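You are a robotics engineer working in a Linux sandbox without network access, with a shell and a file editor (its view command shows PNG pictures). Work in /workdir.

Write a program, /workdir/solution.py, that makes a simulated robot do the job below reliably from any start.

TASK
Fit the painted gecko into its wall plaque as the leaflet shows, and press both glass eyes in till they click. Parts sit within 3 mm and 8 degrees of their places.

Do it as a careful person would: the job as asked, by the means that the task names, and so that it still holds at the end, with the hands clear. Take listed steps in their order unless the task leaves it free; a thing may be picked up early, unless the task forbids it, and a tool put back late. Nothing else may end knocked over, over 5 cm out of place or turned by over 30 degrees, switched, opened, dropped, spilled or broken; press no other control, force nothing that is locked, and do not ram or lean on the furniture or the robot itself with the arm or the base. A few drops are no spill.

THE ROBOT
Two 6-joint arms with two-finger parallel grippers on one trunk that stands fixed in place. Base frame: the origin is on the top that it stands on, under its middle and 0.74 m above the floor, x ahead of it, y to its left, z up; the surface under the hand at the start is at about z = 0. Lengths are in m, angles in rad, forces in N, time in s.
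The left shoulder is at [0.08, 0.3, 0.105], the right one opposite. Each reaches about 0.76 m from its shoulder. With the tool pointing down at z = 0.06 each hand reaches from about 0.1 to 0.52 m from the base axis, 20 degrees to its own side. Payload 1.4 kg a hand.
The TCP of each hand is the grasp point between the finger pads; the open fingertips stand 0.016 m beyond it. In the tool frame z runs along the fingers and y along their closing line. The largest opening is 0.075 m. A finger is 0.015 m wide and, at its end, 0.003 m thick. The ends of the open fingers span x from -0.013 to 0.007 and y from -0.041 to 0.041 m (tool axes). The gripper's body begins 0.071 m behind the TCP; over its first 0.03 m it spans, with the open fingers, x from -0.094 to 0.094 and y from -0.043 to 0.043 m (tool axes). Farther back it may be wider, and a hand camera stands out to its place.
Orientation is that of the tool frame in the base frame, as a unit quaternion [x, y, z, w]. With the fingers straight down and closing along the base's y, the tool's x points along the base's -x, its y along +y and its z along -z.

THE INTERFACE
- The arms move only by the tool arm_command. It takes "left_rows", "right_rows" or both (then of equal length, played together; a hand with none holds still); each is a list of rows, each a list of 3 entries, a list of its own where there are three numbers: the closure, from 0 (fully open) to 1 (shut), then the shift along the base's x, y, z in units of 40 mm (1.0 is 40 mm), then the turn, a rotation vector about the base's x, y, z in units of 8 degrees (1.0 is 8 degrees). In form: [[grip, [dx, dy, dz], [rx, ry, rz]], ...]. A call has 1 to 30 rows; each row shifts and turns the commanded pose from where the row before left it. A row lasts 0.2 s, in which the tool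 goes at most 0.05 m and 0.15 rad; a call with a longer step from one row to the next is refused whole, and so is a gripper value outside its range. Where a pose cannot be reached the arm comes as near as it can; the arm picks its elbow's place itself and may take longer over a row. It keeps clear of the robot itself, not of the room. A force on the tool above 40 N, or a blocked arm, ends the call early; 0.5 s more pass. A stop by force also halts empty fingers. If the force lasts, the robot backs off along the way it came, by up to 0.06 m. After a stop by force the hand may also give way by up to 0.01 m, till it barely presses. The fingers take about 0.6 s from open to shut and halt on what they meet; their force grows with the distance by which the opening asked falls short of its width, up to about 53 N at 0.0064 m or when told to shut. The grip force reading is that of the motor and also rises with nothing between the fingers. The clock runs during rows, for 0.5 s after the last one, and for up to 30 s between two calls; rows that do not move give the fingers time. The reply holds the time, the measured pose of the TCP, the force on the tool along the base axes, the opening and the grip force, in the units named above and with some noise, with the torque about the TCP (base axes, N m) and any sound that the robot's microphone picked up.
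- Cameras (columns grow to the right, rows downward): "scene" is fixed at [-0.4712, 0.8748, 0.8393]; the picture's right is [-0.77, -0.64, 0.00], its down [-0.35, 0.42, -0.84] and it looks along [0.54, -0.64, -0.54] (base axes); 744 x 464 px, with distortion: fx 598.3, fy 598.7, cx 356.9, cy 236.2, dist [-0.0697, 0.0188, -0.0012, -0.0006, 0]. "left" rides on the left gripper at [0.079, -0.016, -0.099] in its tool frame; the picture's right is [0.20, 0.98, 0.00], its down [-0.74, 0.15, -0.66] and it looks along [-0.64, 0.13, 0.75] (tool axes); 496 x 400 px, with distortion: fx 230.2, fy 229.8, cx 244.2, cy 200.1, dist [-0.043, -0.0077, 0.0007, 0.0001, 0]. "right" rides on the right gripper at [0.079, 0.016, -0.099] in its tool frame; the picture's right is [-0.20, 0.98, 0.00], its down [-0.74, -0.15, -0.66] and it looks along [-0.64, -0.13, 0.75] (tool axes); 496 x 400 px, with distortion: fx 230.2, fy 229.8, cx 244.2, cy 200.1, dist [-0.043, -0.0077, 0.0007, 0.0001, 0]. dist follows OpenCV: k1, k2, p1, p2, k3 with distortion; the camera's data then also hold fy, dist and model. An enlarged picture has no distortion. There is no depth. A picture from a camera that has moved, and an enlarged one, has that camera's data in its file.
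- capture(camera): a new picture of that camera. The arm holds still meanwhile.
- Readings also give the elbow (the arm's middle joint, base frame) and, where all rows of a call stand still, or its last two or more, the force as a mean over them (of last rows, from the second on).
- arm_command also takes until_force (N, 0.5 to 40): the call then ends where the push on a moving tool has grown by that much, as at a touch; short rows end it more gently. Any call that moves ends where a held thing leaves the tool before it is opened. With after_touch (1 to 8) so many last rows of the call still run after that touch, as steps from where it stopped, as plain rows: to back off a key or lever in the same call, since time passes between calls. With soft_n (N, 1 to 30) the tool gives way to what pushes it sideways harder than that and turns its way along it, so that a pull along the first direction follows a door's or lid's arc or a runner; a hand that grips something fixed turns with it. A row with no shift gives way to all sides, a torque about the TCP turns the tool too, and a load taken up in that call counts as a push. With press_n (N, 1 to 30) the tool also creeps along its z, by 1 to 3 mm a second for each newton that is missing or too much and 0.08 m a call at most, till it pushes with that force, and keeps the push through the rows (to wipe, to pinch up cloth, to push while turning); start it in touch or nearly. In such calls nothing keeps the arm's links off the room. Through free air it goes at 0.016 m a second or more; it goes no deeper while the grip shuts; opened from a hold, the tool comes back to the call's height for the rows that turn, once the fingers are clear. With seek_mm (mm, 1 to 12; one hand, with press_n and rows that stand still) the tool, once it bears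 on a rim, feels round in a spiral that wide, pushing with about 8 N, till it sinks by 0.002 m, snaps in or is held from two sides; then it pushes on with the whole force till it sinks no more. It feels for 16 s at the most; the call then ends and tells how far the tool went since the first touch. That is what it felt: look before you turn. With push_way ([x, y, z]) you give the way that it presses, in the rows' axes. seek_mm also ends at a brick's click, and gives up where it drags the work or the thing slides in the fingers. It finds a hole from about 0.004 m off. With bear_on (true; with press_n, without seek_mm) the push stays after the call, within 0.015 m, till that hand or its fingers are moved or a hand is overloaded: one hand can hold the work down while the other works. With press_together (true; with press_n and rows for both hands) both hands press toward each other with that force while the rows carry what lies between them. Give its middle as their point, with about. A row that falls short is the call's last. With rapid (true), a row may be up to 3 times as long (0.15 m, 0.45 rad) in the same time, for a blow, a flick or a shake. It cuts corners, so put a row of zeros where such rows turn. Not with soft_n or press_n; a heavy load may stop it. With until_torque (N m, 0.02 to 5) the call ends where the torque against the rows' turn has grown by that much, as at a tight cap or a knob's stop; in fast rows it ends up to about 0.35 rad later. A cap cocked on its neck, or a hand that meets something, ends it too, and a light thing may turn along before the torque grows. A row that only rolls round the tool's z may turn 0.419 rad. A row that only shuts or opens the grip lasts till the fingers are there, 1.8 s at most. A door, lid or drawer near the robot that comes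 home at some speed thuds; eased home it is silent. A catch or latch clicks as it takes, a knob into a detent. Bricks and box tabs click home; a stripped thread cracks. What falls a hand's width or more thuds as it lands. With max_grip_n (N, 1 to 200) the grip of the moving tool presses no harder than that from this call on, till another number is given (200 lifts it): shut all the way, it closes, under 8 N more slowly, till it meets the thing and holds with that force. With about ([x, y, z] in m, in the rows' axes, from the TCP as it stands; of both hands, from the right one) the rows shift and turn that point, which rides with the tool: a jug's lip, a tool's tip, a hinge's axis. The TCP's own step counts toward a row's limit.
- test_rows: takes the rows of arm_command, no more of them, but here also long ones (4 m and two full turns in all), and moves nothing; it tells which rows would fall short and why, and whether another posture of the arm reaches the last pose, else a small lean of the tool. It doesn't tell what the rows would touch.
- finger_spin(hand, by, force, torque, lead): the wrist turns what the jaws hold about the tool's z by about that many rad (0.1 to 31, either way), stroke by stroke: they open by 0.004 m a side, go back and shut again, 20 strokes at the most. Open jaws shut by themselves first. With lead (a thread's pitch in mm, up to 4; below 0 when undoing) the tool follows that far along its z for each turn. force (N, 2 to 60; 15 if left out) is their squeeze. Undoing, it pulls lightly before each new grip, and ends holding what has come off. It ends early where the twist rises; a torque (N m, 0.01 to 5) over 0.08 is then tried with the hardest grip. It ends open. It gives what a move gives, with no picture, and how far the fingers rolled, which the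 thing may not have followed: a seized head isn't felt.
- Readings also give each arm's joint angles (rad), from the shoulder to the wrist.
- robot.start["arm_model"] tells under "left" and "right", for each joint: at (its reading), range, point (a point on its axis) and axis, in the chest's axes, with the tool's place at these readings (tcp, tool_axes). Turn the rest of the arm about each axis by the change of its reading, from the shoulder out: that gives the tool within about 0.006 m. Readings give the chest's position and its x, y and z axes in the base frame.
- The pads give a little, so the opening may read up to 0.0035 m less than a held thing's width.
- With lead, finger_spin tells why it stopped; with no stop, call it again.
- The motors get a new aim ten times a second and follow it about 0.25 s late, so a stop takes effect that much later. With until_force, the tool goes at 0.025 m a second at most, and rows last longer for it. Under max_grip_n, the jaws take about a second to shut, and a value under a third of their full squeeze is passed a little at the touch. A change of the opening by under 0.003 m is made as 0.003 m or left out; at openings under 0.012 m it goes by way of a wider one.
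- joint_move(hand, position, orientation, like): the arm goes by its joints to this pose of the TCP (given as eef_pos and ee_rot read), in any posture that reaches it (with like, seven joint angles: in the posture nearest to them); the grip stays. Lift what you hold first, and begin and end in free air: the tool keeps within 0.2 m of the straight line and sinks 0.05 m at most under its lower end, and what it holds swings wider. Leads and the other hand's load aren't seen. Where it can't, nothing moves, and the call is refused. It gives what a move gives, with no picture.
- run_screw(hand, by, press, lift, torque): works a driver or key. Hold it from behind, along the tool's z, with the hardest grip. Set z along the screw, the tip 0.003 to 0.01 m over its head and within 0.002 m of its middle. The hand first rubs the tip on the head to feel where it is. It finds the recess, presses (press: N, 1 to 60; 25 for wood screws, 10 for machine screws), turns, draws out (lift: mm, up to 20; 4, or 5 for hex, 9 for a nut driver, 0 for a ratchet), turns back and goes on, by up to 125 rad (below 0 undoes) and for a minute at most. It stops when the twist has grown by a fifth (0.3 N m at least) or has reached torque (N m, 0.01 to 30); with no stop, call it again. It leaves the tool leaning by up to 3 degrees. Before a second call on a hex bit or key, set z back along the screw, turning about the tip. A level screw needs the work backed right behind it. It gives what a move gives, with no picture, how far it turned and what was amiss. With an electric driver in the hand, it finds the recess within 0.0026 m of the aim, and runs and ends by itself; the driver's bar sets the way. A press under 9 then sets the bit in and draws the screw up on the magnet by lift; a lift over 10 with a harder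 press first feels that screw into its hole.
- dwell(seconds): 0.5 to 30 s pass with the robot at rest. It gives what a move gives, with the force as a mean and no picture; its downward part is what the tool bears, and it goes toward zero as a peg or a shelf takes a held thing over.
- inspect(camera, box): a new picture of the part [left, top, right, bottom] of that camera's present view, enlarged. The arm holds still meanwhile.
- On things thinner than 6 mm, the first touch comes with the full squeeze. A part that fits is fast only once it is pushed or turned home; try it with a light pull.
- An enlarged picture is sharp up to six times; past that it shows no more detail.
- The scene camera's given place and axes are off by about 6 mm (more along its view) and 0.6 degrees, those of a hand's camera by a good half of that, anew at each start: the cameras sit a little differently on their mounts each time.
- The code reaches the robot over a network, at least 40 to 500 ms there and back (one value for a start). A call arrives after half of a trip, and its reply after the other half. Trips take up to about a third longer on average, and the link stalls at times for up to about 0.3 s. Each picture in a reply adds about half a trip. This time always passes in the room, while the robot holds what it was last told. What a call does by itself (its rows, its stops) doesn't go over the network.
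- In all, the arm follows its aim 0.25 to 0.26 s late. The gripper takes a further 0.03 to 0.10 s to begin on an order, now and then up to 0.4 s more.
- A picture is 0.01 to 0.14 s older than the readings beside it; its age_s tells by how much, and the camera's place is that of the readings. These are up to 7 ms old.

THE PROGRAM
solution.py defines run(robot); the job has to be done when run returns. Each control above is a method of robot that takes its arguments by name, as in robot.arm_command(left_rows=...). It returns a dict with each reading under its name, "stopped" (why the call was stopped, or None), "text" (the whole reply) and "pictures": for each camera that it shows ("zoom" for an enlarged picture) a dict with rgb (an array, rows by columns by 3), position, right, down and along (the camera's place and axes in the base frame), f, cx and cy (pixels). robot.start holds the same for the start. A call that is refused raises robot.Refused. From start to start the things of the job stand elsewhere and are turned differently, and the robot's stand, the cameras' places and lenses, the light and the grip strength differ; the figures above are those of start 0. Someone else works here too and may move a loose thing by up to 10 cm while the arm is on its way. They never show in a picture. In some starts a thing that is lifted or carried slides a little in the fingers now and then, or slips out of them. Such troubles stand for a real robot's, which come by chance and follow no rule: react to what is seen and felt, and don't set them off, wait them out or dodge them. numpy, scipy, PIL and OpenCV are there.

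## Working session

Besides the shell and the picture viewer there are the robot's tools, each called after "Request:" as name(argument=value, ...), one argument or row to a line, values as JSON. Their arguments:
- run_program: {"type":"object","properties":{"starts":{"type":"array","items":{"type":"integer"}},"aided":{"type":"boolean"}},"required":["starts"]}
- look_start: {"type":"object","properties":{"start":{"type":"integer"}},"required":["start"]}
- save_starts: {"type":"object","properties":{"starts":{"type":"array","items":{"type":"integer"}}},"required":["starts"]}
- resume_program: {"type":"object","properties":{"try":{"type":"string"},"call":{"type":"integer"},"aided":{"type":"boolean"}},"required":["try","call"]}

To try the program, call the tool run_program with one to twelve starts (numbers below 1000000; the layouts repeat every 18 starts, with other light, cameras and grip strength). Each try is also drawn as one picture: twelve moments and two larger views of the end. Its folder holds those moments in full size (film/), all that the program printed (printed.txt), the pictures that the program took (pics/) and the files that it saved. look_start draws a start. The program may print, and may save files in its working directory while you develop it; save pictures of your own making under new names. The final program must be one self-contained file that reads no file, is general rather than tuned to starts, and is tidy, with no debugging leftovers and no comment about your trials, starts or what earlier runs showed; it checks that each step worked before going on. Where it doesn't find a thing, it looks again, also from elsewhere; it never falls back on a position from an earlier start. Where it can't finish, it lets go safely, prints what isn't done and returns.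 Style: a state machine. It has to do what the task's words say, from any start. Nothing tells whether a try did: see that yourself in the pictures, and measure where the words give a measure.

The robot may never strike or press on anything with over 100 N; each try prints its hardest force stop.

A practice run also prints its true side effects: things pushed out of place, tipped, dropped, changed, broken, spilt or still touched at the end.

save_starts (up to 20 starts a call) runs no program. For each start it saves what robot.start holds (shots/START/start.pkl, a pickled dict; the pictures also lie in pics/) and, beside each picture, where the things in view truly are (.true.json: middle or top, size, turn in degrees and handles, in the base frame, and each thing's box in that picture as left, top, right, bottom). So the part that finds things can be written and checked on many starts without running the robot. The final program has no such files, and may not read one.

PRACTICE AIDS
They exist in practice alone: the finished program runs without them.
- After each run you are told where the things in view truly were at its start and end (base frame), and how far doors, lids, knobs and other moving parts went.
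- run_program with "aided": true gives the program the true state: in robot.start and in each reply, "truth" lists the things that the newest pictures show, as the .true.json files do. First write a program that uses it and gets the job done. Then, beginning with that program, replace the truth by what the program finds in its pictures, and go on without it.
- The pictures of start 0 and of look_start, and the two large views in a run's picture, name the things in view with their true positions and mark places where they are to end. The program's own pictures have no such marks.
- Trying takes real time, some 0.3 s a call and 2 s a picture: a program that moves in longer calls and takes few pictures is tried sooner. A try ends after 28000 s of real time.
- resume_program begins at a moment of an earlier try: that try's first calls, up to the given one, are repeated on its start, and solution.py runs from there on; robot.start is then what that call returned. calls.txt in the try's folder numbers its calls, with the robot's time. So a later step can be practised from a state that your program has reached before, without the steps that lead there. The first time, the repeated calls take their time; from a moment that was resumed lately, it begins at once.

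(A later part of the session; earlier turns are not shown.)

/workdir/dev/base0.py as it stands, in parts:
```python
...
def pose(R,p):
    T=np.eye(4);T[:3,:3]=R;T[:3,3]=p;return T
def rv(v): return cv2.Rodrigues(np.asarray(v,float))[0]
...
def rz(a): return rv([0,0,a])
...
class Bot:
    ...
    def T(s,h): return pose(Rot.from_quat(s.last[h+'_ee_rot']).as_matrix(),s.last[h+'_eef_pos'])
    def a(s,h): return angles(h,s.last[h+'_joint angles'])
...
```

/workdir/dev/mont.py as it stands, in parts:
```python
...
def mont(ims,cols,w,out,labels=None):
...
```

Request:
run_program(
  starts=[4,12],
  aided=true,
)

```text
start 4: the program ran to its end; ended at 547 s after 309 calls; force stops 0; side effects: none; picture: runs/005_start4/film.png
truly, at the start (base frame, m): gecko plaque middle [0.37, 0.0, 0.008], turned -90.0 degrees; gecko body middle [0.356, 0.396, 0.018], turned 98.0 degrees; gecko head middle [0.189, -0.352, 0.008], turned -135.0 degrees; thick tail piece middle [0.449, -0.202, 0.018], turned -3.0 degrees; curled tail piece middle [0.304, 0.263, 0.018], turned 101.0 degrees; right front leg middle [0.352, -0.369, 0.018], turned -164.0 degrees; left front leg middle [0.385, 0.254, 0.018], turned -105.0 degrees; right hind leg middle [0.274, 0.394, 0.018], turned -91.0 degrees; left hind leg middle [0.353, -0.256, 0.018], turned -60.0 degrees; glass eye middle [0.46, 0.275, 0.021], turned -90.0 degrees; glass eye middle [0.442, 0.17, 0.006], turned -31.0 degrees; right gecko board middle [0.36, -0.295, 0.005], turned -90.0 degrees; left gecko board middle [0.36, 0.295, 0.009], turned -90.0 degrees; gecko leaflet middle [0.614, 0.014, 0.133], turned -93.0 degrees
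truly, at the end (base frame, m): gecko plaque middle [0.37, 0.0, 0.008], turned -90.0 degrees; gecko body middle [0.356, 0.396, 0.018], turned 98.0 degrees; thick tail piece middle [0.449, -0.202, 0.018], turned -3.0 degrees; curled tail piece middle [0.304, 0.263, 0.018], turned 101.0 degrees; right front leg middle [0.352, -0.369, 0.018], turned -164.0 degrees; left front leg middle [0.385, 0.254, 0.018], turned -105.0 degrees; right hind leg middle [0.274, 0.394, 0.018], turned -91.0 degrees; left hind leg middle [0.353, -0.256, 0.018], turned -60.0 degrees; left gecko board middle [0.36, 0.295, 0.009], turned -90.0 degrees; right gecko board middle [0.36, -0.295, 0.005], turned -90.0 degrees
233 None [('right hand out of reach, approached as far as the arm can', "row 8 (row 8: the arm would meet the robot's body; short by 0.003 m and 0.122 rad)")]
234 None [('right hand out of reach, approached as far as the arm can', "row 1 (row 1: the arm would meet the robot's body; short by 0.02 m and 0.0 rad)")]
243 None [('right hand out of reach, approached as far as the arm can', 'row 17 (row 17: joint 4 at its end (1 is at the shoulder); short by 0.003 m and 0.105 rad)')]
265 None [('right hand out of reach, approached as far as the arm can', 'row 13 (row 13: joint 4 at its end (1 is at the shoulder); short by 0.004 m and 0.052 rad)')]

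start 12: the program ran to its end; ended at 420 s after 296 calls; force stops 0; side effects: none; picture: runs/005_start12/film.png
truly, at the start (base frame, m): gecko plaque middle [0.375, 0.037, 0.008], turned -89.0 degrees; gecko body middle [0.409, 0.44, 0.018], turned -16.0 degrees; gecko head middle [0.197, -0.089, 0.008], turned 71.0 degrees; thick tail piece middle [0.242, -0.188, 0.018], turned -63.0 degrees; curled tail piece middle [0.222, 0.13, 0.008], turned 115.0 degrees; right front leg middle [0.455, -0.391, 0.008], turned 14.0 degrees; left front leg middle [0.355, 0.302, 0.018], turned -112.0 degrees; right hind leg middle [0.256, 0.48, 0.014], turned -145.0 degrees; left hind leg middle [0.353, -0.206, 0.018], turned -60.0 degrees; glass eye middle [0.432, 0.314, 0.021], turned -97.0 degrees; glass eye middle [0.276, 0.312, 0.016], turned 86.0 degrees; right gecko board middle [0.36, -0.245, 0.005], turned -90.0 degrees; left gecko board middle [0.335, 0.345, 0.009], turned -97.0 degrees; gecko leaflet middle [0.625, 0.04, 0.133], turned -88.0 degrees
truly, at the end (base frame, m): gecko plaque middle [0.375, 0.037, 0.008], turned -89.0 degrees; gecko body middle [0.409, 0.44, 0.018], turned -16.0 degrees; gecko head middle [0.197, -0.089, 0.008], turned 71.0 degrees; thick tail piece middle [0.242, -0.188, 0.018], turned -63.0 degrees; curled tail piece middle [0.148, 0.12, 0.008], turned 105.0 degrees; right front leg middle [0.455, -0.391, 0.008], turned 14.0 degrees; left front leg middle [0.355, 0.302, 0.018], turned -112.0 degrees; right hind leg middle [0.256, 0.48, 0.014], turned -145.0 degrees; left hind leg middle [0.353, -0.206, 0.018], turned -60.0 degrees; glass eye middle [0.432, 0.314, 0.021], turned -97.0 degrees; left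 gecko board middle [0.335, 0.345, 0.009], turned -97.0 degrees; right gecko board middle [0.36, -0.245, 0.005], turned -90.0 degrees
```

```bash
cd /workdir; ls runs; ls runs/005_start4/pics/*.png | wc -l; ls runs/005_start12/pics/*.png | wc -l; cat runs/005_start4/printed.txt | head; ls runs/005_start4/pics | head -30; head -20 runs/005_start4/calls.txt
```

```text
002_start1
003_start8
004_start13
004_start2
005_start12
005_start4
115
117
233 None [('right hand out of reach, approached as far as the arm can', "row 8 (row 8: the arm would meet the robot's body; short by 0.003 m and 0.122 rad)")]
234 None [('right hand out of reach, approached as far as the arm can', "row 1 (row 1: the arm would meet the robot's body; short by 0.02 m and 0.0 rad)")]
243 None [('right hand out of reach, approached as far as the arm can', 'row 17 (row 17: joint 4 at its end (1 is at the shoulder); short by 0.003 m and 0.105 rad)')]
265 None [('right hand out of reach, approached as far as the arm can', 'row 13 (row 13: joint 4 at its end (1 is at the shoulder); short by 0.004 m and 0.052 rad)')]
000_left.json
000_left.png
000_right.json
000_right.png
000_scene.json
000_scene.png
004_scene.json
004_scene.png
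005_zoom.json
005_zoom.png
006_zoom.json
006_zoom.png
007_zoom.json
007_zoom.png
008_zoom.json
008_zoom.png
009_zoom.json
009_zoom.png
010_zoom.json
010_zoom.png
011_zoom.json
011_zoom.png
012_zoom.json
012_zoom.png
013_zoom.json
013_zoom.png
014_zoom.json
014_zoom.png
016_zoom.json
016_zoom.png
1 4.1 s arm_command
2 8.4 s arm_command
3 8.8 s capture
4 9.3 s inspect
5 9.9 s inspect
6 10.4 s inspect
7 10.9 s inspect
8 11.5 s inspect
9 12.1 s inspect
10 12.6 s inspect
11 13.2 s inspect
12 13.7 s inspect
13 14.3 s inspect
14 14.8 s inspect
15 15.4 s inspect
16 15.9 s inspect
17 16.5 s inspect
18 17.0 s inspect
19 17.6 s inspect
20 18.1 s inspect
```

```bash
cd /workdir; cat > dev/load.py <<'EOF'
import pickle,glob,json,cv2,numpy as np
def readpic(f):
    d=json.load(open(f[:-4]+'.json'));d={k:(np.array(v,float) if isinstance(v,list) else v) for k,v in d.items()}
    d['rgb']=cv2.imread(f)[:,:,::-1].copy();d['file']=f
    return d
def load(run):
    log=pickle.load(open(run+'/log.pkl','rb'))
    fs=sorted([f for f in glob.glob(run+'/pics/*.png') if not f.split('/')[-1].startswith('000_')],key=lambda f:int(f.split('/')[-1].split('_')[0]))
    es=[e for e in log if e['name'] in('capture','inspect')]
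    assert len(fs)==len(es),(len(fs),len(es))
    for e,f in zip(es,fs): e['file']=f
    return log,es
EOF
python3 - <<'EOF'
import sys;sys.path.insert(0,'dev')
from load import *;from mont import mont
log,es=load('runs/005_start4')
print([(i,e['tag'][0][0],e['tag'][1][:9]) for i,e in enumerate(es) if e['tag']])
sel=[e for e in es if e['tag']==('left','plaque')][:4]+[e for e in es if e['tag'] and e['tag'][0]=='left' and e['name']=='inspect' and e['tag'][1]!='grip'][0:20:2][:8]+[e for e in es if e['tag']==('left','grip')][8:12]
mont([e['file'] for e in sel],4,440,'v/a.png',[e['file'][-12:] for e in sel])
EOF
```

```text
[(1, 's', 'plaque'), (2, 's', 'plaque'), (3, 's', 'plaque'), (4, 's', 'plaque'), (5, 's', 'plaque'), (6, 's', 'plaque'), (7, 's', 'plaque'), (8, 's', 'gecko bod'), (9, 's', 'gecko hea'), (10, 's', 'thick tai'), (11, 's', 'curled ta'), (12, 's', 'right fro'), (13, 's', 'left fron'), (14, 's', 'right hin'), (15, 's', 'left hind'), (16, 's', 'glass eye'), (17, 's', 'glass eye'), (18, 'l', 'plaque'), (19, 'l', 'plaque'), (20, 'l', 'plaque'), (21, 'l', 'plaque'), (22, 'l', 'plaque'), (23, 'l', 'plaque'), (24, 'l', 'plaque'), (25, 'l', 'plaque'), (26, 'l', 'plaque'), (27, 'l', 'plaque'), (28, 'l', 'plaque'), (29, 'l', 'plaque'), (30, 'l', 'plaque'), (31, 'l', 'plaque'), (32, 'l', 'gecko bod'), (33, 'l', 'gecko bod'), (34, 'l', 'gecko bod'), (35, 'l', 'gecko bod'), (36, 'l', 'gecko bod'), (37, 'l', 'gecko bod'), (38, 'l', 'curled ta'), (39, 'l', 'curled ta'), (40, 'l', 'curled ta'), (41, 'l', 'curled ta'), (42, 'l', 'curled ta'), (43, 'l', 'curled ta'), (44, 'l', 'left fron'), (45, 'l', 'left fron'), (46, 'l', 'left fron'), (47, 'l', 'left fron'), (48, 'l', 'left fron'), (49, 'l', 'left fron'), (50, 'l', 'right hin'), (51, 'l', 'right hin'), (52, 'l', 'right hin'),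 (53, 'l', 'right hin'), (54, 'l', 'right hin'), (55, 'l', 'right hin'), (56, 'l', 'glass eye'), (57, 'l', 'glass eye'), (58, 'l', 'glass eye'), (59, 'l', 'glass eye'), (60, 'l', 'glass eye'), (61, 'l', 'glass eye'), (62, 'l', 'glass eye'), (63, 'l', 'glass eye'), (64, 'r', 'plaque'), (65, 'r', 'plaque'), (66, 'r', 'plaque'), (67, 'r', 'plaque'), (68, 'r', 'plaque'), (69, 'r', 'plaque'), (70, 'r', 'plaque'), (71, 'r', 'plaque'), (72, 'r', 'plaque'), (73, 'r', 'plaque'), (74, 'r', 'plaque'), (75, 'r', 'plaque'), (76, 'r', 'plaque'), (77, 'r', 'plaque'), (78, 'r', 'gecko hea'), (79, 'r', 'gecko hea'), (80, 'r', 'gecko hea'), (81, 'r', 'gecko hea'), (82, 'r', 'gecko hea'), (83, 'r', 'gecko hea'), (84, 'r', 'thick tai'), (85, 'r', 'thick tai'), (86, 'r', 'thick tai'), (87, 'r', 'thick tai'), (88, 'r', 'right fro'), (89, 'r', 'right fro'), (90, 'r', 'right fro'), (91, 'r', 'right fro'), (92, 'r', 'right fro'), (93, 'r', 'right fro'), (94, 'r', 'left hind'), (95, 'r', 'left hind'), (96, 'r', 'left hind'), (97, 'r', 'left hind'), (98, 'r', 'left hind'), (99, 'r', 'left hind'), (100, 'l', 'grip'), (101, 'l', 'grip'), (102, 'l', 'grip'), (103, 'l', 'grip'), (104, 'l', 'grip'), (105, 'l', 'grip'), (106, 'l', 'grip'), (107, 'l', 'grip'), (108, 'l', 'grip'), (109, 'l', 'grip'), (110, 'l', 'grip'), (111, 'l', 'grip')]
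```

View /workdir/v/a.png

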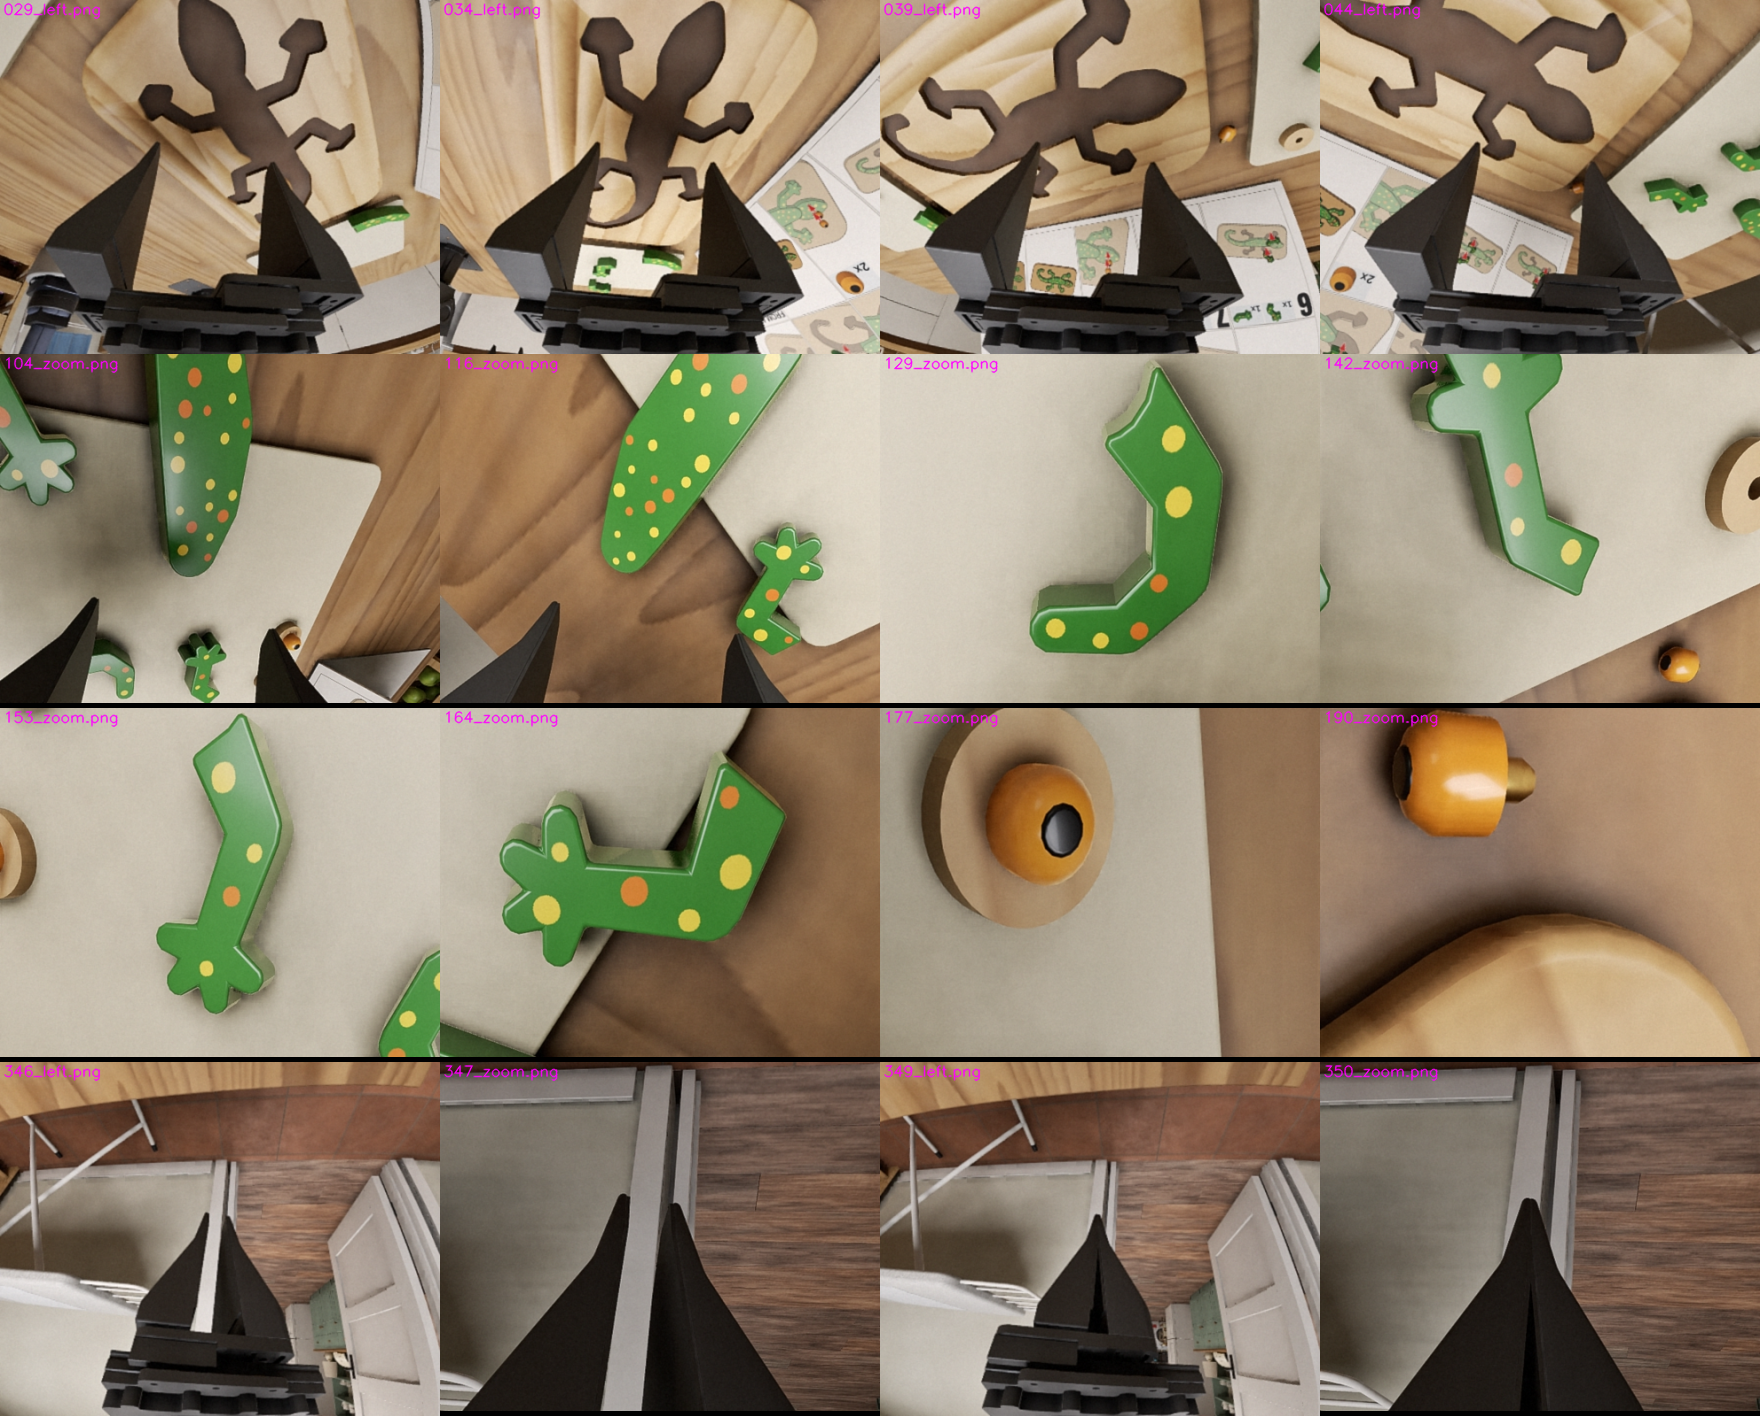

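```bash
cd /workdir; python3 - <<'EOF'
import sys;sys.path.insert(0,'dev')
from load import *;from mont import mont
log,es=load('runs/005_start12')
sel=[e for e in es if e['tag']==('scene','plaque')]
mont([sel[2]['file'],sel[5]['file']],2,900,'v/a.png')
EOF
```

```text
(no output)
```

View /workdir/v/a.png

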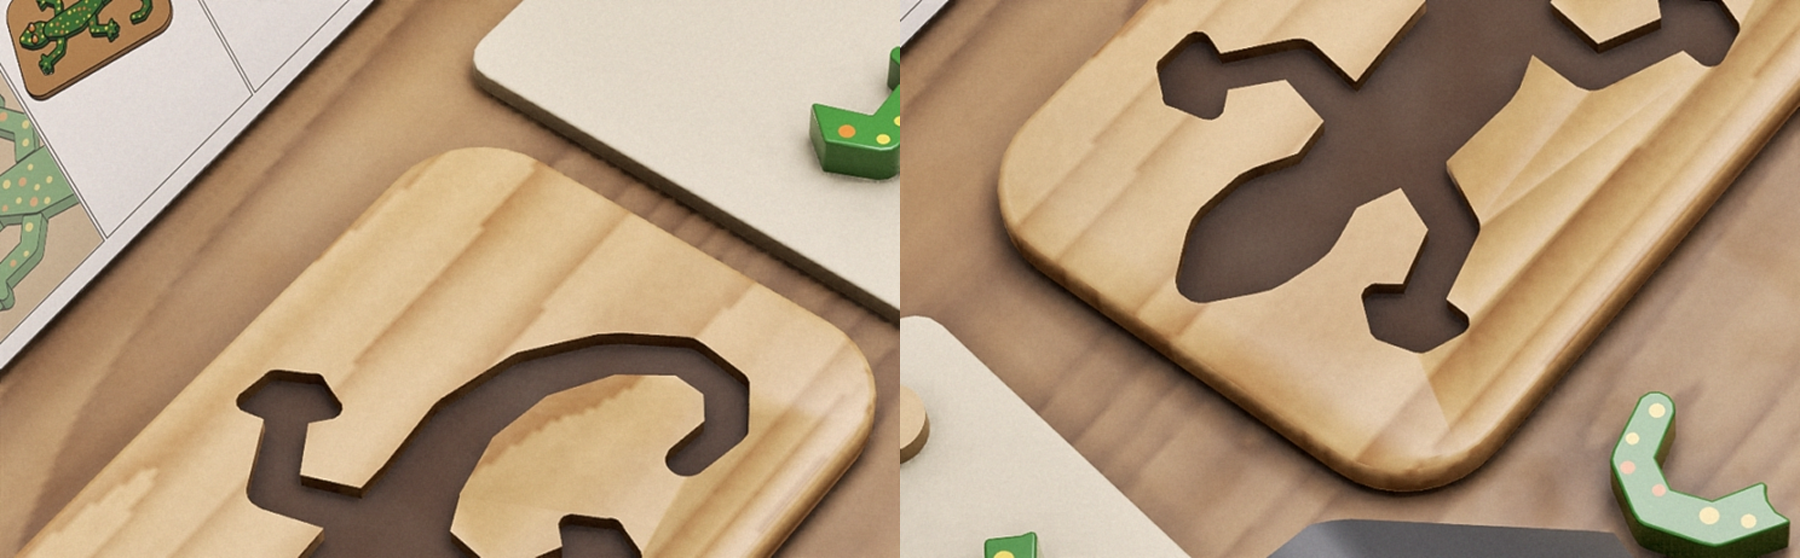

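```bash
cd /workdir; cat > dev/mk1.py <<'EOF'
import sys;sys.path.insert(0,'dev')
from load import *;from mont import mont
from base0 import *
import json
def campose(p): 
    R=np.c_[p['right'],p['down'],p['along']];u,_,v=np.linalg.svd(R);return pose(u@v,p['position'])
def proj(p,X):
    x=X[...,0]/X[...,2];y=X[...,1]/X[...,2]
    if 'dist' in p:
        k1,k2,p1,p2,k3=p['dist'];r=x*x+y*y;k=1+k1*r+k2*r*r
        x,y=x*k+2*p1*x*y+p2*(r+2*x*x),y*k+p1*(r+2*y*y)+2*p2*x*y
    return np.stack([p['f']*x+p['cx'],p.get('fy',p['f'])*y+p['cy']],-1)
def tf(T,X): return X@T[:3,:3].T+T[:3,3]
def rectify(p,M,z,ext,res,img=None):
    xs=np.arange(-ext[0],ext[0]+res/2,res);ys=np.arange(-ext[1],ext[1]+res/2,res)
    X,Y=np.meshgrid(xs,-ys);uv=proj(p,tf(M,np.stack([X,Y,np.full_like(X,z)],-1))).astype(np.float32)
    return cv2.remap(p['rgb'] if img is None else img,uv[...,0],uv[...,1],cv2.INTER_CUBIC)
def truth(s): return json.load(open(f'shots/{s}/pics/000_scene.true.json'))['things']
def tpose(t): return pose(rz(np.radians(t['yaw'])),t['centre'])
if __name__=='__main__':
    ims=[]
    for run,s in(('004_start13',13),('005_start4',4)):
        log,es=load('runs/'+run)
        for e in es:
            n=e['tag'] if isinstance(e['tag'],str) else (e['tag'][1] if e['tag'] and e['tag'][0]=='scene' else None)
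            if not n or any(k in n for k in('plaque','eye','leaf')): continue
            t=[t for t in truth(s) if t['name']==n][0];p=readpic(e['file'])
            ims.append(rectify(p,np.linalg.inv(campose(p))@tpose(t),.008,(.08,.05),.0004)[:,:,::-1].copy())
    mont(ims,4,401,'v/a.png')
EOF
python3 dev/mk1.py
```

```text
(no output)
```

View /workdir/v/a.png

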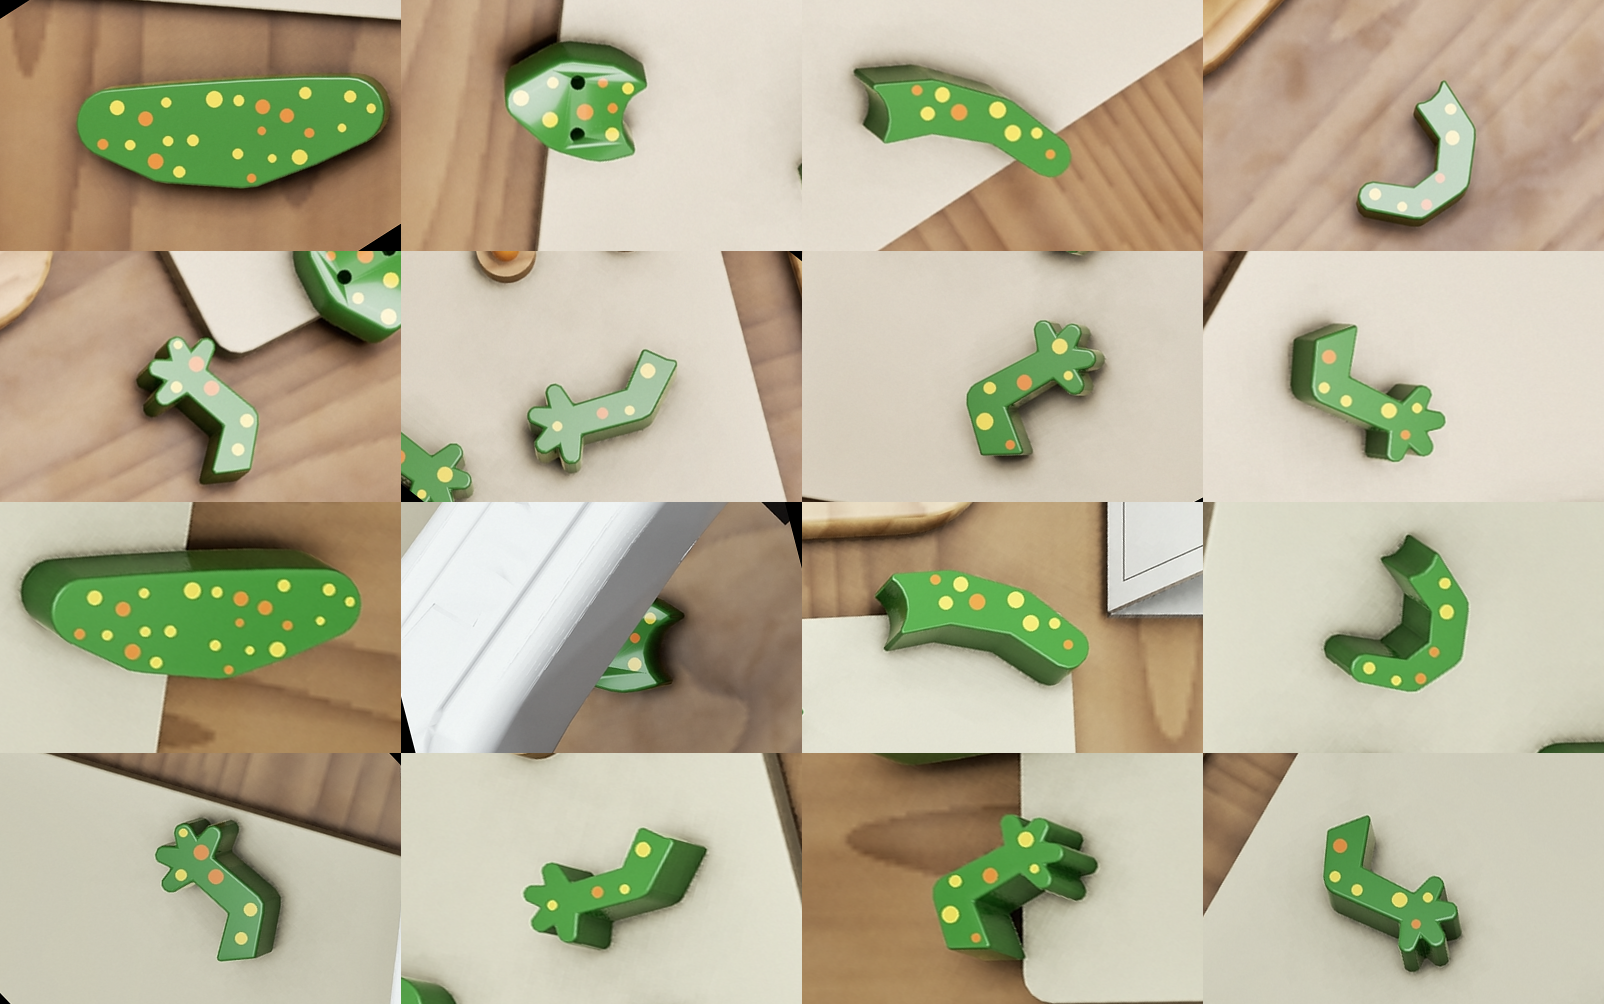

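```bash
cd /workdir; cat > dev/mk2.py <<'EOF'
from mk1 import *
from scipy.optimize import least_squares
from scipy import ndimage as ni
import itertools
NAMES=['gecko body','gecko head','thick tail piece','curled tail piece','right front leg','left front leg','right hind leg','left hind leg']
def green(rgb):
    f=cv2.GaussianBlur(rgb.astype(np.float32),(0,0),.8);return (f[...,1]-np.maximum(f[...,0],f[...,2]))/(f.sum(2)+20)
def dots(rgb,amin=12):
    g=green(rgb)>.022;lab,n=ni.label(ni.binary_fill_holes(g)&~g);out=[]
    R=rgb[...,0].astype(float)
    for i,sl in enumerate(ni.find_objects(lab)):
        m=lab==i+1
        if m.sum()<amin or m.sum()>4000: continue
        ring=ni.binary_dilation(m,iterations=4)&~ni.binary_dilation(m,iterations=2);core=ni.binary_erosion(m,iterations=1)
        if core.sum()<3: continue
        a,b=np.median(R[core]),np.median(R[ring])
        if abs(a-b)<25: continue
        w=np.clip(((R-b)/(a-b)-.25)*2,0,1)*ni.binary_dilation(m,iterations=2)
        yy,xx=np.nonzero(w);ww=w[yy,xx];c=np.array([xx@ww,yy@ww])/ww.sum()
        C=np.cov(np.c_[xx,yy].T,aweights=ww);ar=4*np.pi*np.sqrt(np.linalg.det(C))
        if abs(ar/ww.sum()-1)>.2: continue
        col=np.median(rgb[core],0)
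        out.append([*c,np.sqrt(ww.sum()/np.pi),-1 if a<b else (col[0]-col[1])/col[0]])
    return np.array(out).reshape(-1,4)
if __name__=='__main__':
    model={};views=[]
    log,es=load('runs/004_start13')
    for e in es:
        if e['tag'] in NAMES:
            n=e['tag'];t=[t for t in truth(13) if t['name']==n][0];p=readpic(e['file'])
            im=rectify(p,np.linalg.inv(campose(p))@tpose(t),.008,(.08,.05),.0002)
            lab,_=ni.label(ni.binary_fill_holes(green(im)>.022));k=np.bincount(lab[200:320,330:500].ravel())[1:].argmax()+1
            d=dots(im);d=d[lab[d[:,1].astype(int),d[:,0].astype(int)]==k]
            model[n]=np.c_[d[:,0]*.0002-.08,.05-d[:,1]*.0002,d[:,2]*.0002,d[:,3]];print(n,len(d))
    for run,s in(('004_start13',13),('004_start2',2),('005_start4',4),('005_start12',12)):
        log,es=load('runs/'+run)
        for e in es:
            n=e['tag'] if isinstance(e['tag'],str) else (e['tag'][1] if e['tag'] else None)
            if n not in NAMES or e['name']!='inspect': continue
            cam='scene' if isinstance(e['tag'],str) else e['tag'][0]
            t=[t for t in truth(s) if t['name']==n][0];p=readpic(e['file'])
            if t['tilt'] and cam=='scene': continue
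            M=np.linalg.inv(campose(p))@tpose(t);d=dots(p['rgb'])
            if len(d)<4: continue
            A=np.linalg.inv(np.c_[M[:3,0],M[:3,1],M[:3,3]+.008*M[:3,2]])
            q=np.c_[(d[:,0]-p['cx'])/p['f'],(d[:,1]-p['cy'])/p['f'],np.ones(len(d))]@A.T;q=(q[:,0]+1j*q[:,1])/q[:,2]
            m=model[n][:,0]+1j*model[n][:,1];best=(0,0)
            for i,j in itertools.combinations(range(len(m)),2):
                if abs(m[i]-m[j])<.015: continue
                for a,b in itertools.permutations(range(len(q)),2):
                    k=(q[a]-q[b])/(m[i]-m[j])
                    if abs(k-1)>.25: continue
                    D=abs((q[a]+k*(m-m[i]))[:,None]-q);sc=np.clip(1-(D.min(1)/.0025)**2,0,1).sum()
                    if sc>best[0]: best=(sc,D)
            if best[0]<max(3.3,.55*len(m)): print('skip',e['file'],n,best[0]);continue
            D=best[1];ii=np.nonzero(D.min(1)<.002)[0]
            if len(ii)<4: continue
            views.append(dict(file=e['file'],s=s,cam=cam,n=n,M=M,C=campose(p),O=tpose(t),ii=ii,d=d[D.argmin(1)[ii]],p={k:v for k,v in p.items() if k!='rgb'}))
    pickle.dump((model,views),open('dev/views.pkl','wb'))
    for n in NAMES: print(n,[(v['s'],v['cam'][0],len(v['ii'])) for v in views if v['n']==n])
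EOF
cd /workdir; PYTHONPATH=dev python3 dev/mk2.py
```

```text
Traceback (most recent call last):
  File "/workdir/dev/mk2.py", line 1, in <module>
    from mk1 import *
  File "/workdir/dev/mk1.py", line 2, in <module>
    from load import *;from mont import mont
    ^^^^^^^^^^^^^^^^^^
  File "/workdir/dev/load.py", line 1, in <module>
    import pickle,glob,json,cv2,numpy as np
ModuleNotFoundError: No module named 'cv2'
```

```bash
cd /workdir; echo $PYTHONPATH; python3 dev/mk2.py
```

```text
gecko body 23
gecko head 8
thick tail piece 8
curled tail piece 6
right front leg 6
left front leg 4
right hind leg 6
left hind leg 6
gecko body [(13, 's', 23), (2, 's', 23), (4, 's', 21), (4, 'l', 17), (4, 'l', 23), (4, 'l', 19), (12, 's', 23), (12, 'l', 22), (12, 'l', 21)]
gecko head [(13, 's', 8), (2, 's', 8), (4, 'r', 8), (4, 'r', 8), (4, 'r', 8), (12, 's', 8), (12, 'r', 7), (12, 'r', 8)]
thick tail piece [(13, 's', 8), (2, 's', 7), (4, 's', 8), (4, 'r', 8), (4, 'r', 8), (12, 's', 8), (12, 'r', 8), (12, 'r', 8), (12, 'r', 8)]
curled tail piece [(13, 's', 6), (2, 's', 6), (4, 's', 6), (4, 'l', 6), (4, 'l', 6), (4, 'l', 6), (12, 's', 6)]
right front leg [(13, 's', 6), (2, 's', 6), (4, 's', 6), (4, 'r', 6), (4, 'r', 6), (4, 'r', 6), (12, 's', 6), (12, 'r', 6), (12, 'r', 6)]
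left front leg [(13, 's', 4), (2, 's', 4), (4, 's', 4), (4, 'l', 4), (4, 'l', 4), (4, 'l', 4), (12, 's', 4), (12, 'l', 4), (12, 'l', 4), (12, 'l', 4)]
right hind leg [(13, 's', 6), (2, 's', 6), (4, 's', 6), (4, 'l', 6), (4, 'l', 6), (4, 'l', 5), (12, 'l', 6), (12, 'l', 6), (12, 'l', 6)]
left hind leg [(13, 's', 6), (2, 's', 6), (4, 's', 6), (4, 'r', 6), (4, 'r', 6), (4, 'r', 6), (12, 's', 6), (12, 'r', 6), (12, 'r', 6), (12, 'r', 6)]
```

```bash
cd /workdir; cat > dev/mk3.py <<'EOF'
from mk2 import *
model,views=pickle.load(open('dev/views.pkl','rb'))
def ex(x): return pose(rv(x[3:]),x[:3])
idx={};x0=[]
def add(k,v): idx[k]=slice(len(x0),len(x0)+len(v));x0.extend(v)
for n in NAMES: add(n,(model[n][:,:2]).ravel())
for s in(13,2,4,12): add(s,[0]*6)
for i,v in enumerate(views): add(('v',i),[0]*(3 if v['cam']=='scene' else 6))
def getM(x,i):
    v=views[i];y=x[idx['v',i]]
    if v['cam']=='scene': return np.linalg.inv(v['C']@ex(x[idx[v['s']]]))@v['O']@ex([y[0],y[1],0,0,0,y[2]])
    return v['M']@ex(y)
def res(x,det=False):
    r=[]
    for i,v in enumerate(views):
        D=x[idx[v['n']]].reshape(-1,2)[v['ii']];y=x[idx['v',i]]
        e=(proj(v['p'],tf(getM(x,i),np.c_[D,np.full(len(D),.008)]))-v['d'][:,:2]).ravel()
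        if det: print(v['s'],v['cam'],v['n'],'%.2f'%e.std(),y*[1e3,1e3,57.3] if len(y)==3 else y*([1e3]*3+[57.3]*3))
        r.append(e/.15);r.append(y/[.0003,.0003,.005] if len(y)==3 else y/([.02]*3+[.08]*3))
    for s in(13,2,4,12): r.append(x[idx[s]]/([.01]*3+[.012]*3))
    return np.concatenate(r)
sol=least_squares(res,np.array(x0),x_scale='jac');sol=least_squares(res,sol.x,x_scale='jac',loss='soft_l1');x=sol.x;res(x,True)
for s in(13,2,4,12): print(s,x[idx[s]])
for n in NAMES: model[n][:,:2]=x[idx[n]].reshape(-1,2)
for i,v in enumerate(views): v['M']=getM(x,i)
pickle.dump((model,views,{s:ex(x[idx[s]]) for s in(13,2,4,12)}),open('dev/ba.pkl','wb'))
EOF
time python3 dev/mk3.py | cut -c1-130
```

```text
13 scene gecko body 0.02 [0.1362 0.2072 0.3002]
13 scene gecko head 0.33 [-0.1412 -0.0986 -0.3654]
13 scene thick tail piece 0.02 [-0.0537 -0.0156  0.0101]
13 scene curled tail piece 0.03 [0.1518 0.0587 0.0967]
13 scene right front leg 0.02 [ 0.037   0.0864 -0.0731]
13 scene left front leg 0.02 [-0.1399 -0.0625 -0.3272]
13 scene right hind leg 0.01 [-0.5028 -0.2595 -0.1724]
13 scene left hind leg 0.02 [-0.0569  0.1299  0.0085]
2 scene gecko body 0.04 [ 0.0295 -0.5898 -0.0427]
2 scene gecko head 0.19 [-0.0809 -0.0425  0.195 ]
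2 scene thick tail piece 0.04 [-0.2479 -0.1047 -0.2351]
2 scene curled tail piece 0.03 [-0.3646  0.14   -0.2691]
2 scene right front leg 0.03 [ 0.1567 -0.217   0.1674]
2 scene left front leg 0.03 [-0.0671 -0.0353  0.033 ]
2 scene right hind leg 0.02 [0.1144 0.0266 0.036 ]
2 scene left hind leg 0.03 [-0.0005 -0.0818 -0.0051]
4 scene gecko body 0.02 [ 0.0121  0.0594 -0.1685]
4 scene thick tail piece 0.03 [ 0.0155  0.3881 -0.0378]
4 scene curled tail piece 0.04 [0.0251 0.1011 0.3186]
4 scene right front leg 0.02 [-0.0516  0.0524 -0.5702]
4 scene left front leg 0.03 [-0.0213  0.0169  0.0378]
4 scene right hind leg 0.02 [0.1695 0.2192 0.0802]
4 scene left hind leg 0.02 [ 0.0001 -0.1703 -0.0126]
4 left gecko body 0.08 [ 5.0679  6.639  -5.8585  3.4514 -1.7185  1.9352]
4 left gecko body 0.04 [-7.0238  3.4298  5.9032  4.6757 -0.322   1.7354]
4 left gecko body 0.03 [-9.1212 -0.3972 -8.5189  3.9018  2.2746  1.7963]
4 left curled tail piece 0.03 [15.8955 -3.3781 -3.2815  1.3956 -3.6498  2.3329]
4 left curled tail piece 0.03 [ 3.267   3.2903  5.8572  3.6023 -2.4177  2.2208]
4 left curled tail piece 0.02 [-4.27    1.5783 -7.7253  4.5247  0.7429  2.227 ]
4 left left front leg 0.05 [-11.1118  -6.3647  -5.3101  -3.36     2.1134   2.0224]
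4 left left front leg 0.01 [-0.9806 -3.5354  6.0714 -4.9955  0.2722  1.9341]
4 left left front leg 0.02 [ 1.0245 -0.8155 -8.7778 -4.3264 -2.2095  1.9524]
4 left right hind leg 0.05 [-4.8843 -6.2364 -3.3547 -3.9592  1.6212  2.0842]
4 left right hind leg 0.05 [ 9.4968 -1.3879  5.23   -4.8428 -1.0271  2.0016]
4 left right hind leg 0.05 [13.7908  6.6832 -6.2074 -2.2782 -4.1186  1.8617]
4 right gecko head 0.34 [ 7.5193  4.3808  2.2921  0.099  -0.2525 -0.109 ]
4 right gecko head 0.28 [-1.888   0.8075 -0.3799 -2.2821  0.3659  0.0935]
4 right gecko head 0.19 [-1.9331 -9.0968 -2.707  -2.6517  1.0737  0.0273]
4 right thick tail piece 0.03 [ 2.5269 -0.8842  2.0796  0.2516 -0.6574 -0.2822]
4 right thick tail piece 0.02 [-2.7701  8.0156 -0.5573  1.2978  0.6806  0.1167]
4 right right front leg 0.06 [ 0.6009  5.0069  2.2635  0.7801  0.8596 -0.8026]
4 right right front leg 0.05 [-3.3074  1.7914  0.417  -0.0188  0.5219 -0.8097]
4 right right front leg 0.02 [-3.0599 -5.4975  0.2964 -0.8802  0.5562 -0.5676]
4 right left hind leg 0.03 [ 2.0966 -0.5329  2.9388  0.8066 -0.4125 -0.196 ]
4 right left hind leg 0.06 [-1.2228  4.0348  0.6012  0.6495  0.7923 -0.1765]
4 right left hind leg 0.03 [-7.943   2.4998 -0.6737  0.6188  1.1617 -0.137 ]
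12 scene gecko body 0.02 [-0.194   0.0343 -0.0466]
12 scene gecko head 0.35 [0.2665 0.1498 0.0542]
12 scene thick tail piece 0.03 [ 0.3739 -0.1377  0.2669]
12 scene curled tail piece 0.03 [ 0.0696 -0.7631 -0.1491]
12 scene right front leg 0.03 [-0.1357  0.0438  0.2358]
12 scene left front leg 0.01 [0.3157 0.087  0.1241]
12 scene left hind leg 0.02 [0.0621 0.1096 0.0001]
12 left gecko body 0.04 [-1.9223  7.2188  8.9765  1.8679 -1.4924  1.0031]
12 left gecko body 0.04 [-4.7748  7.5255  4.2928  2.1989 -0.4204  0.6687]
12 left left front leg 0.03 [-0.3587  1.274   8.0206  2.3207  1.2905  1.0638]
12 left left front leg 0.02 [-4.2762 -2.3546 -0.1    -0.2059  0.9466  0.8321]
12 left left front leg 0.02 [-4.9614 -3.7558  4.0445  0.3198  1.4982  0.771 ]
12 left right hind leg 0.04 [-4.3976 -6.8183  8.923   8.0085 -5.2403  1.0973]
12 left right hind leg 0.04 [ -1.4787 -12.1465   1.5166   6.7721  -6.3716   1.1457]
12 left right hind leg 0.05 [ -0.0207 -14.1816   4.6926   6.3772  -6.8187   1.2517]
12 right gecko head 0.17 [13.0088  4.5689 10.9216 -3.4604 -3.79    1.2547]
12 right gecko head 0.25 [13.9308 12.0815  2.3664 -0.0301 -3.9139  1.6744]
12 right thick tail piece 0.03 [-0.7857  3.0088  8.9191  3.7117 -2.4579  1.1228]
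12 right thick tail piece 0.05 [-9.6185  2.9018  0.7914  2.4769  1.5992  1.6189]
12 right thick tail piece 0.03 [-17.9056   4.2768  11.3196   3.3764   2.8602   1.1135]
12 right right front leg 0.04 [ 1.523  -5.9155 12.0093 -3.7349 -2.3553  1.1858]
12 right right front leg 0.04 [ 2.887  -2.3774 13.2759 -1.746  -3.4515  1.0792]
12 right left hind leg 0.04 [-0.6285  4.3874 11.0538  3.3793 -2.8368  0.807 ]
12 right left hind leg 0.05 [-6.3406  3.6293  0.4211  2.7987 -0.1867  1.2907]
12 right left hind leg 0.05 [-8.8887  6.952  12.9947  3.8791  0.2394  0.7914]
13 [-0.0011 -0.0038 -0.0001  0.0046 -0.0053  0.0035]
2 [ 0.0079  0.0086  0.0081  0.0025 -0.0108 -0.0055]
4 [ 0.0005 -0.0015 -0.0079 -0.002   0.0025 -0.004 ]
12 [-0.0032 -0.0033  0.0043  0.0019 -0.0086  0.0049]
real	0m20.815s
user	0m24.275s
sys	0m0.132s
```

```bash
cd /workdir; cat > dev/mk4.py <<'EOF'
from mk2 import *
model,views,cal=pickle.load(open('dev/ba.pkl','rb'))
ims=[];G={}
for n in NAMES:
    ext=(.066,.033);S=[];gs=[]
    for v in views:
        if v['n']!=n: continue
        p=readpic(v['file']);S.append(rectify(p,v['M'],.0076,ext,.0001))
        ok=rectify(p,v['M'],.0076,ext,.0001,np.ones(p['rgb'].shape[:2],np.float32))>.99
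        g=green(S[-1]);m=ni.binary_fill_holes(g>.45*np.percentile(g[g>.022],40))
        gs.append(np.where(ok,m,np.nan))
    G[n]=np.nanmean(gs,0)
    im=np.median(S,0).astype(np.uint8)[:,:,::-1].copy()
    for th,c in((.85,(255,0,255)),):
        cs,_=cv2.findContours((G[n]>th).astype(np.uint8),cv2.RETR_EXTERNAL,cv2.CHAIN_APPROX_NONE);cv2.drawContours(im,cs,-1,c,1)
    for d in model[n]: cv2.circle(im,(int((d[0]+ext[0])*1e4),int((ext[1]-d[1])*1e4)),int(d[2]*1e4),(255,0,0),1)
    ims.append(im)
pickle.dump(G,open('dev/G.pkl','wb'))
cv2.imwrite('v/a.png',np.vstack([np.hstack([ims[0],ims[1][:,330:-330]]),np.hstack([i[:,330:-330] for i in ims[3:6]])[:,:1982] if 0 else np.hstack([i[:,330:-330] for i in ims[3:6]])[:,:1982],np.hstack([ims[2][:,230:-230],ims[6][:,380:-380],ims[7][:,380:-381]])[:,:1982]]))
EOF
python3 dev/mk4.py 2>&1 | tail -3
```

```text
(no output)
```

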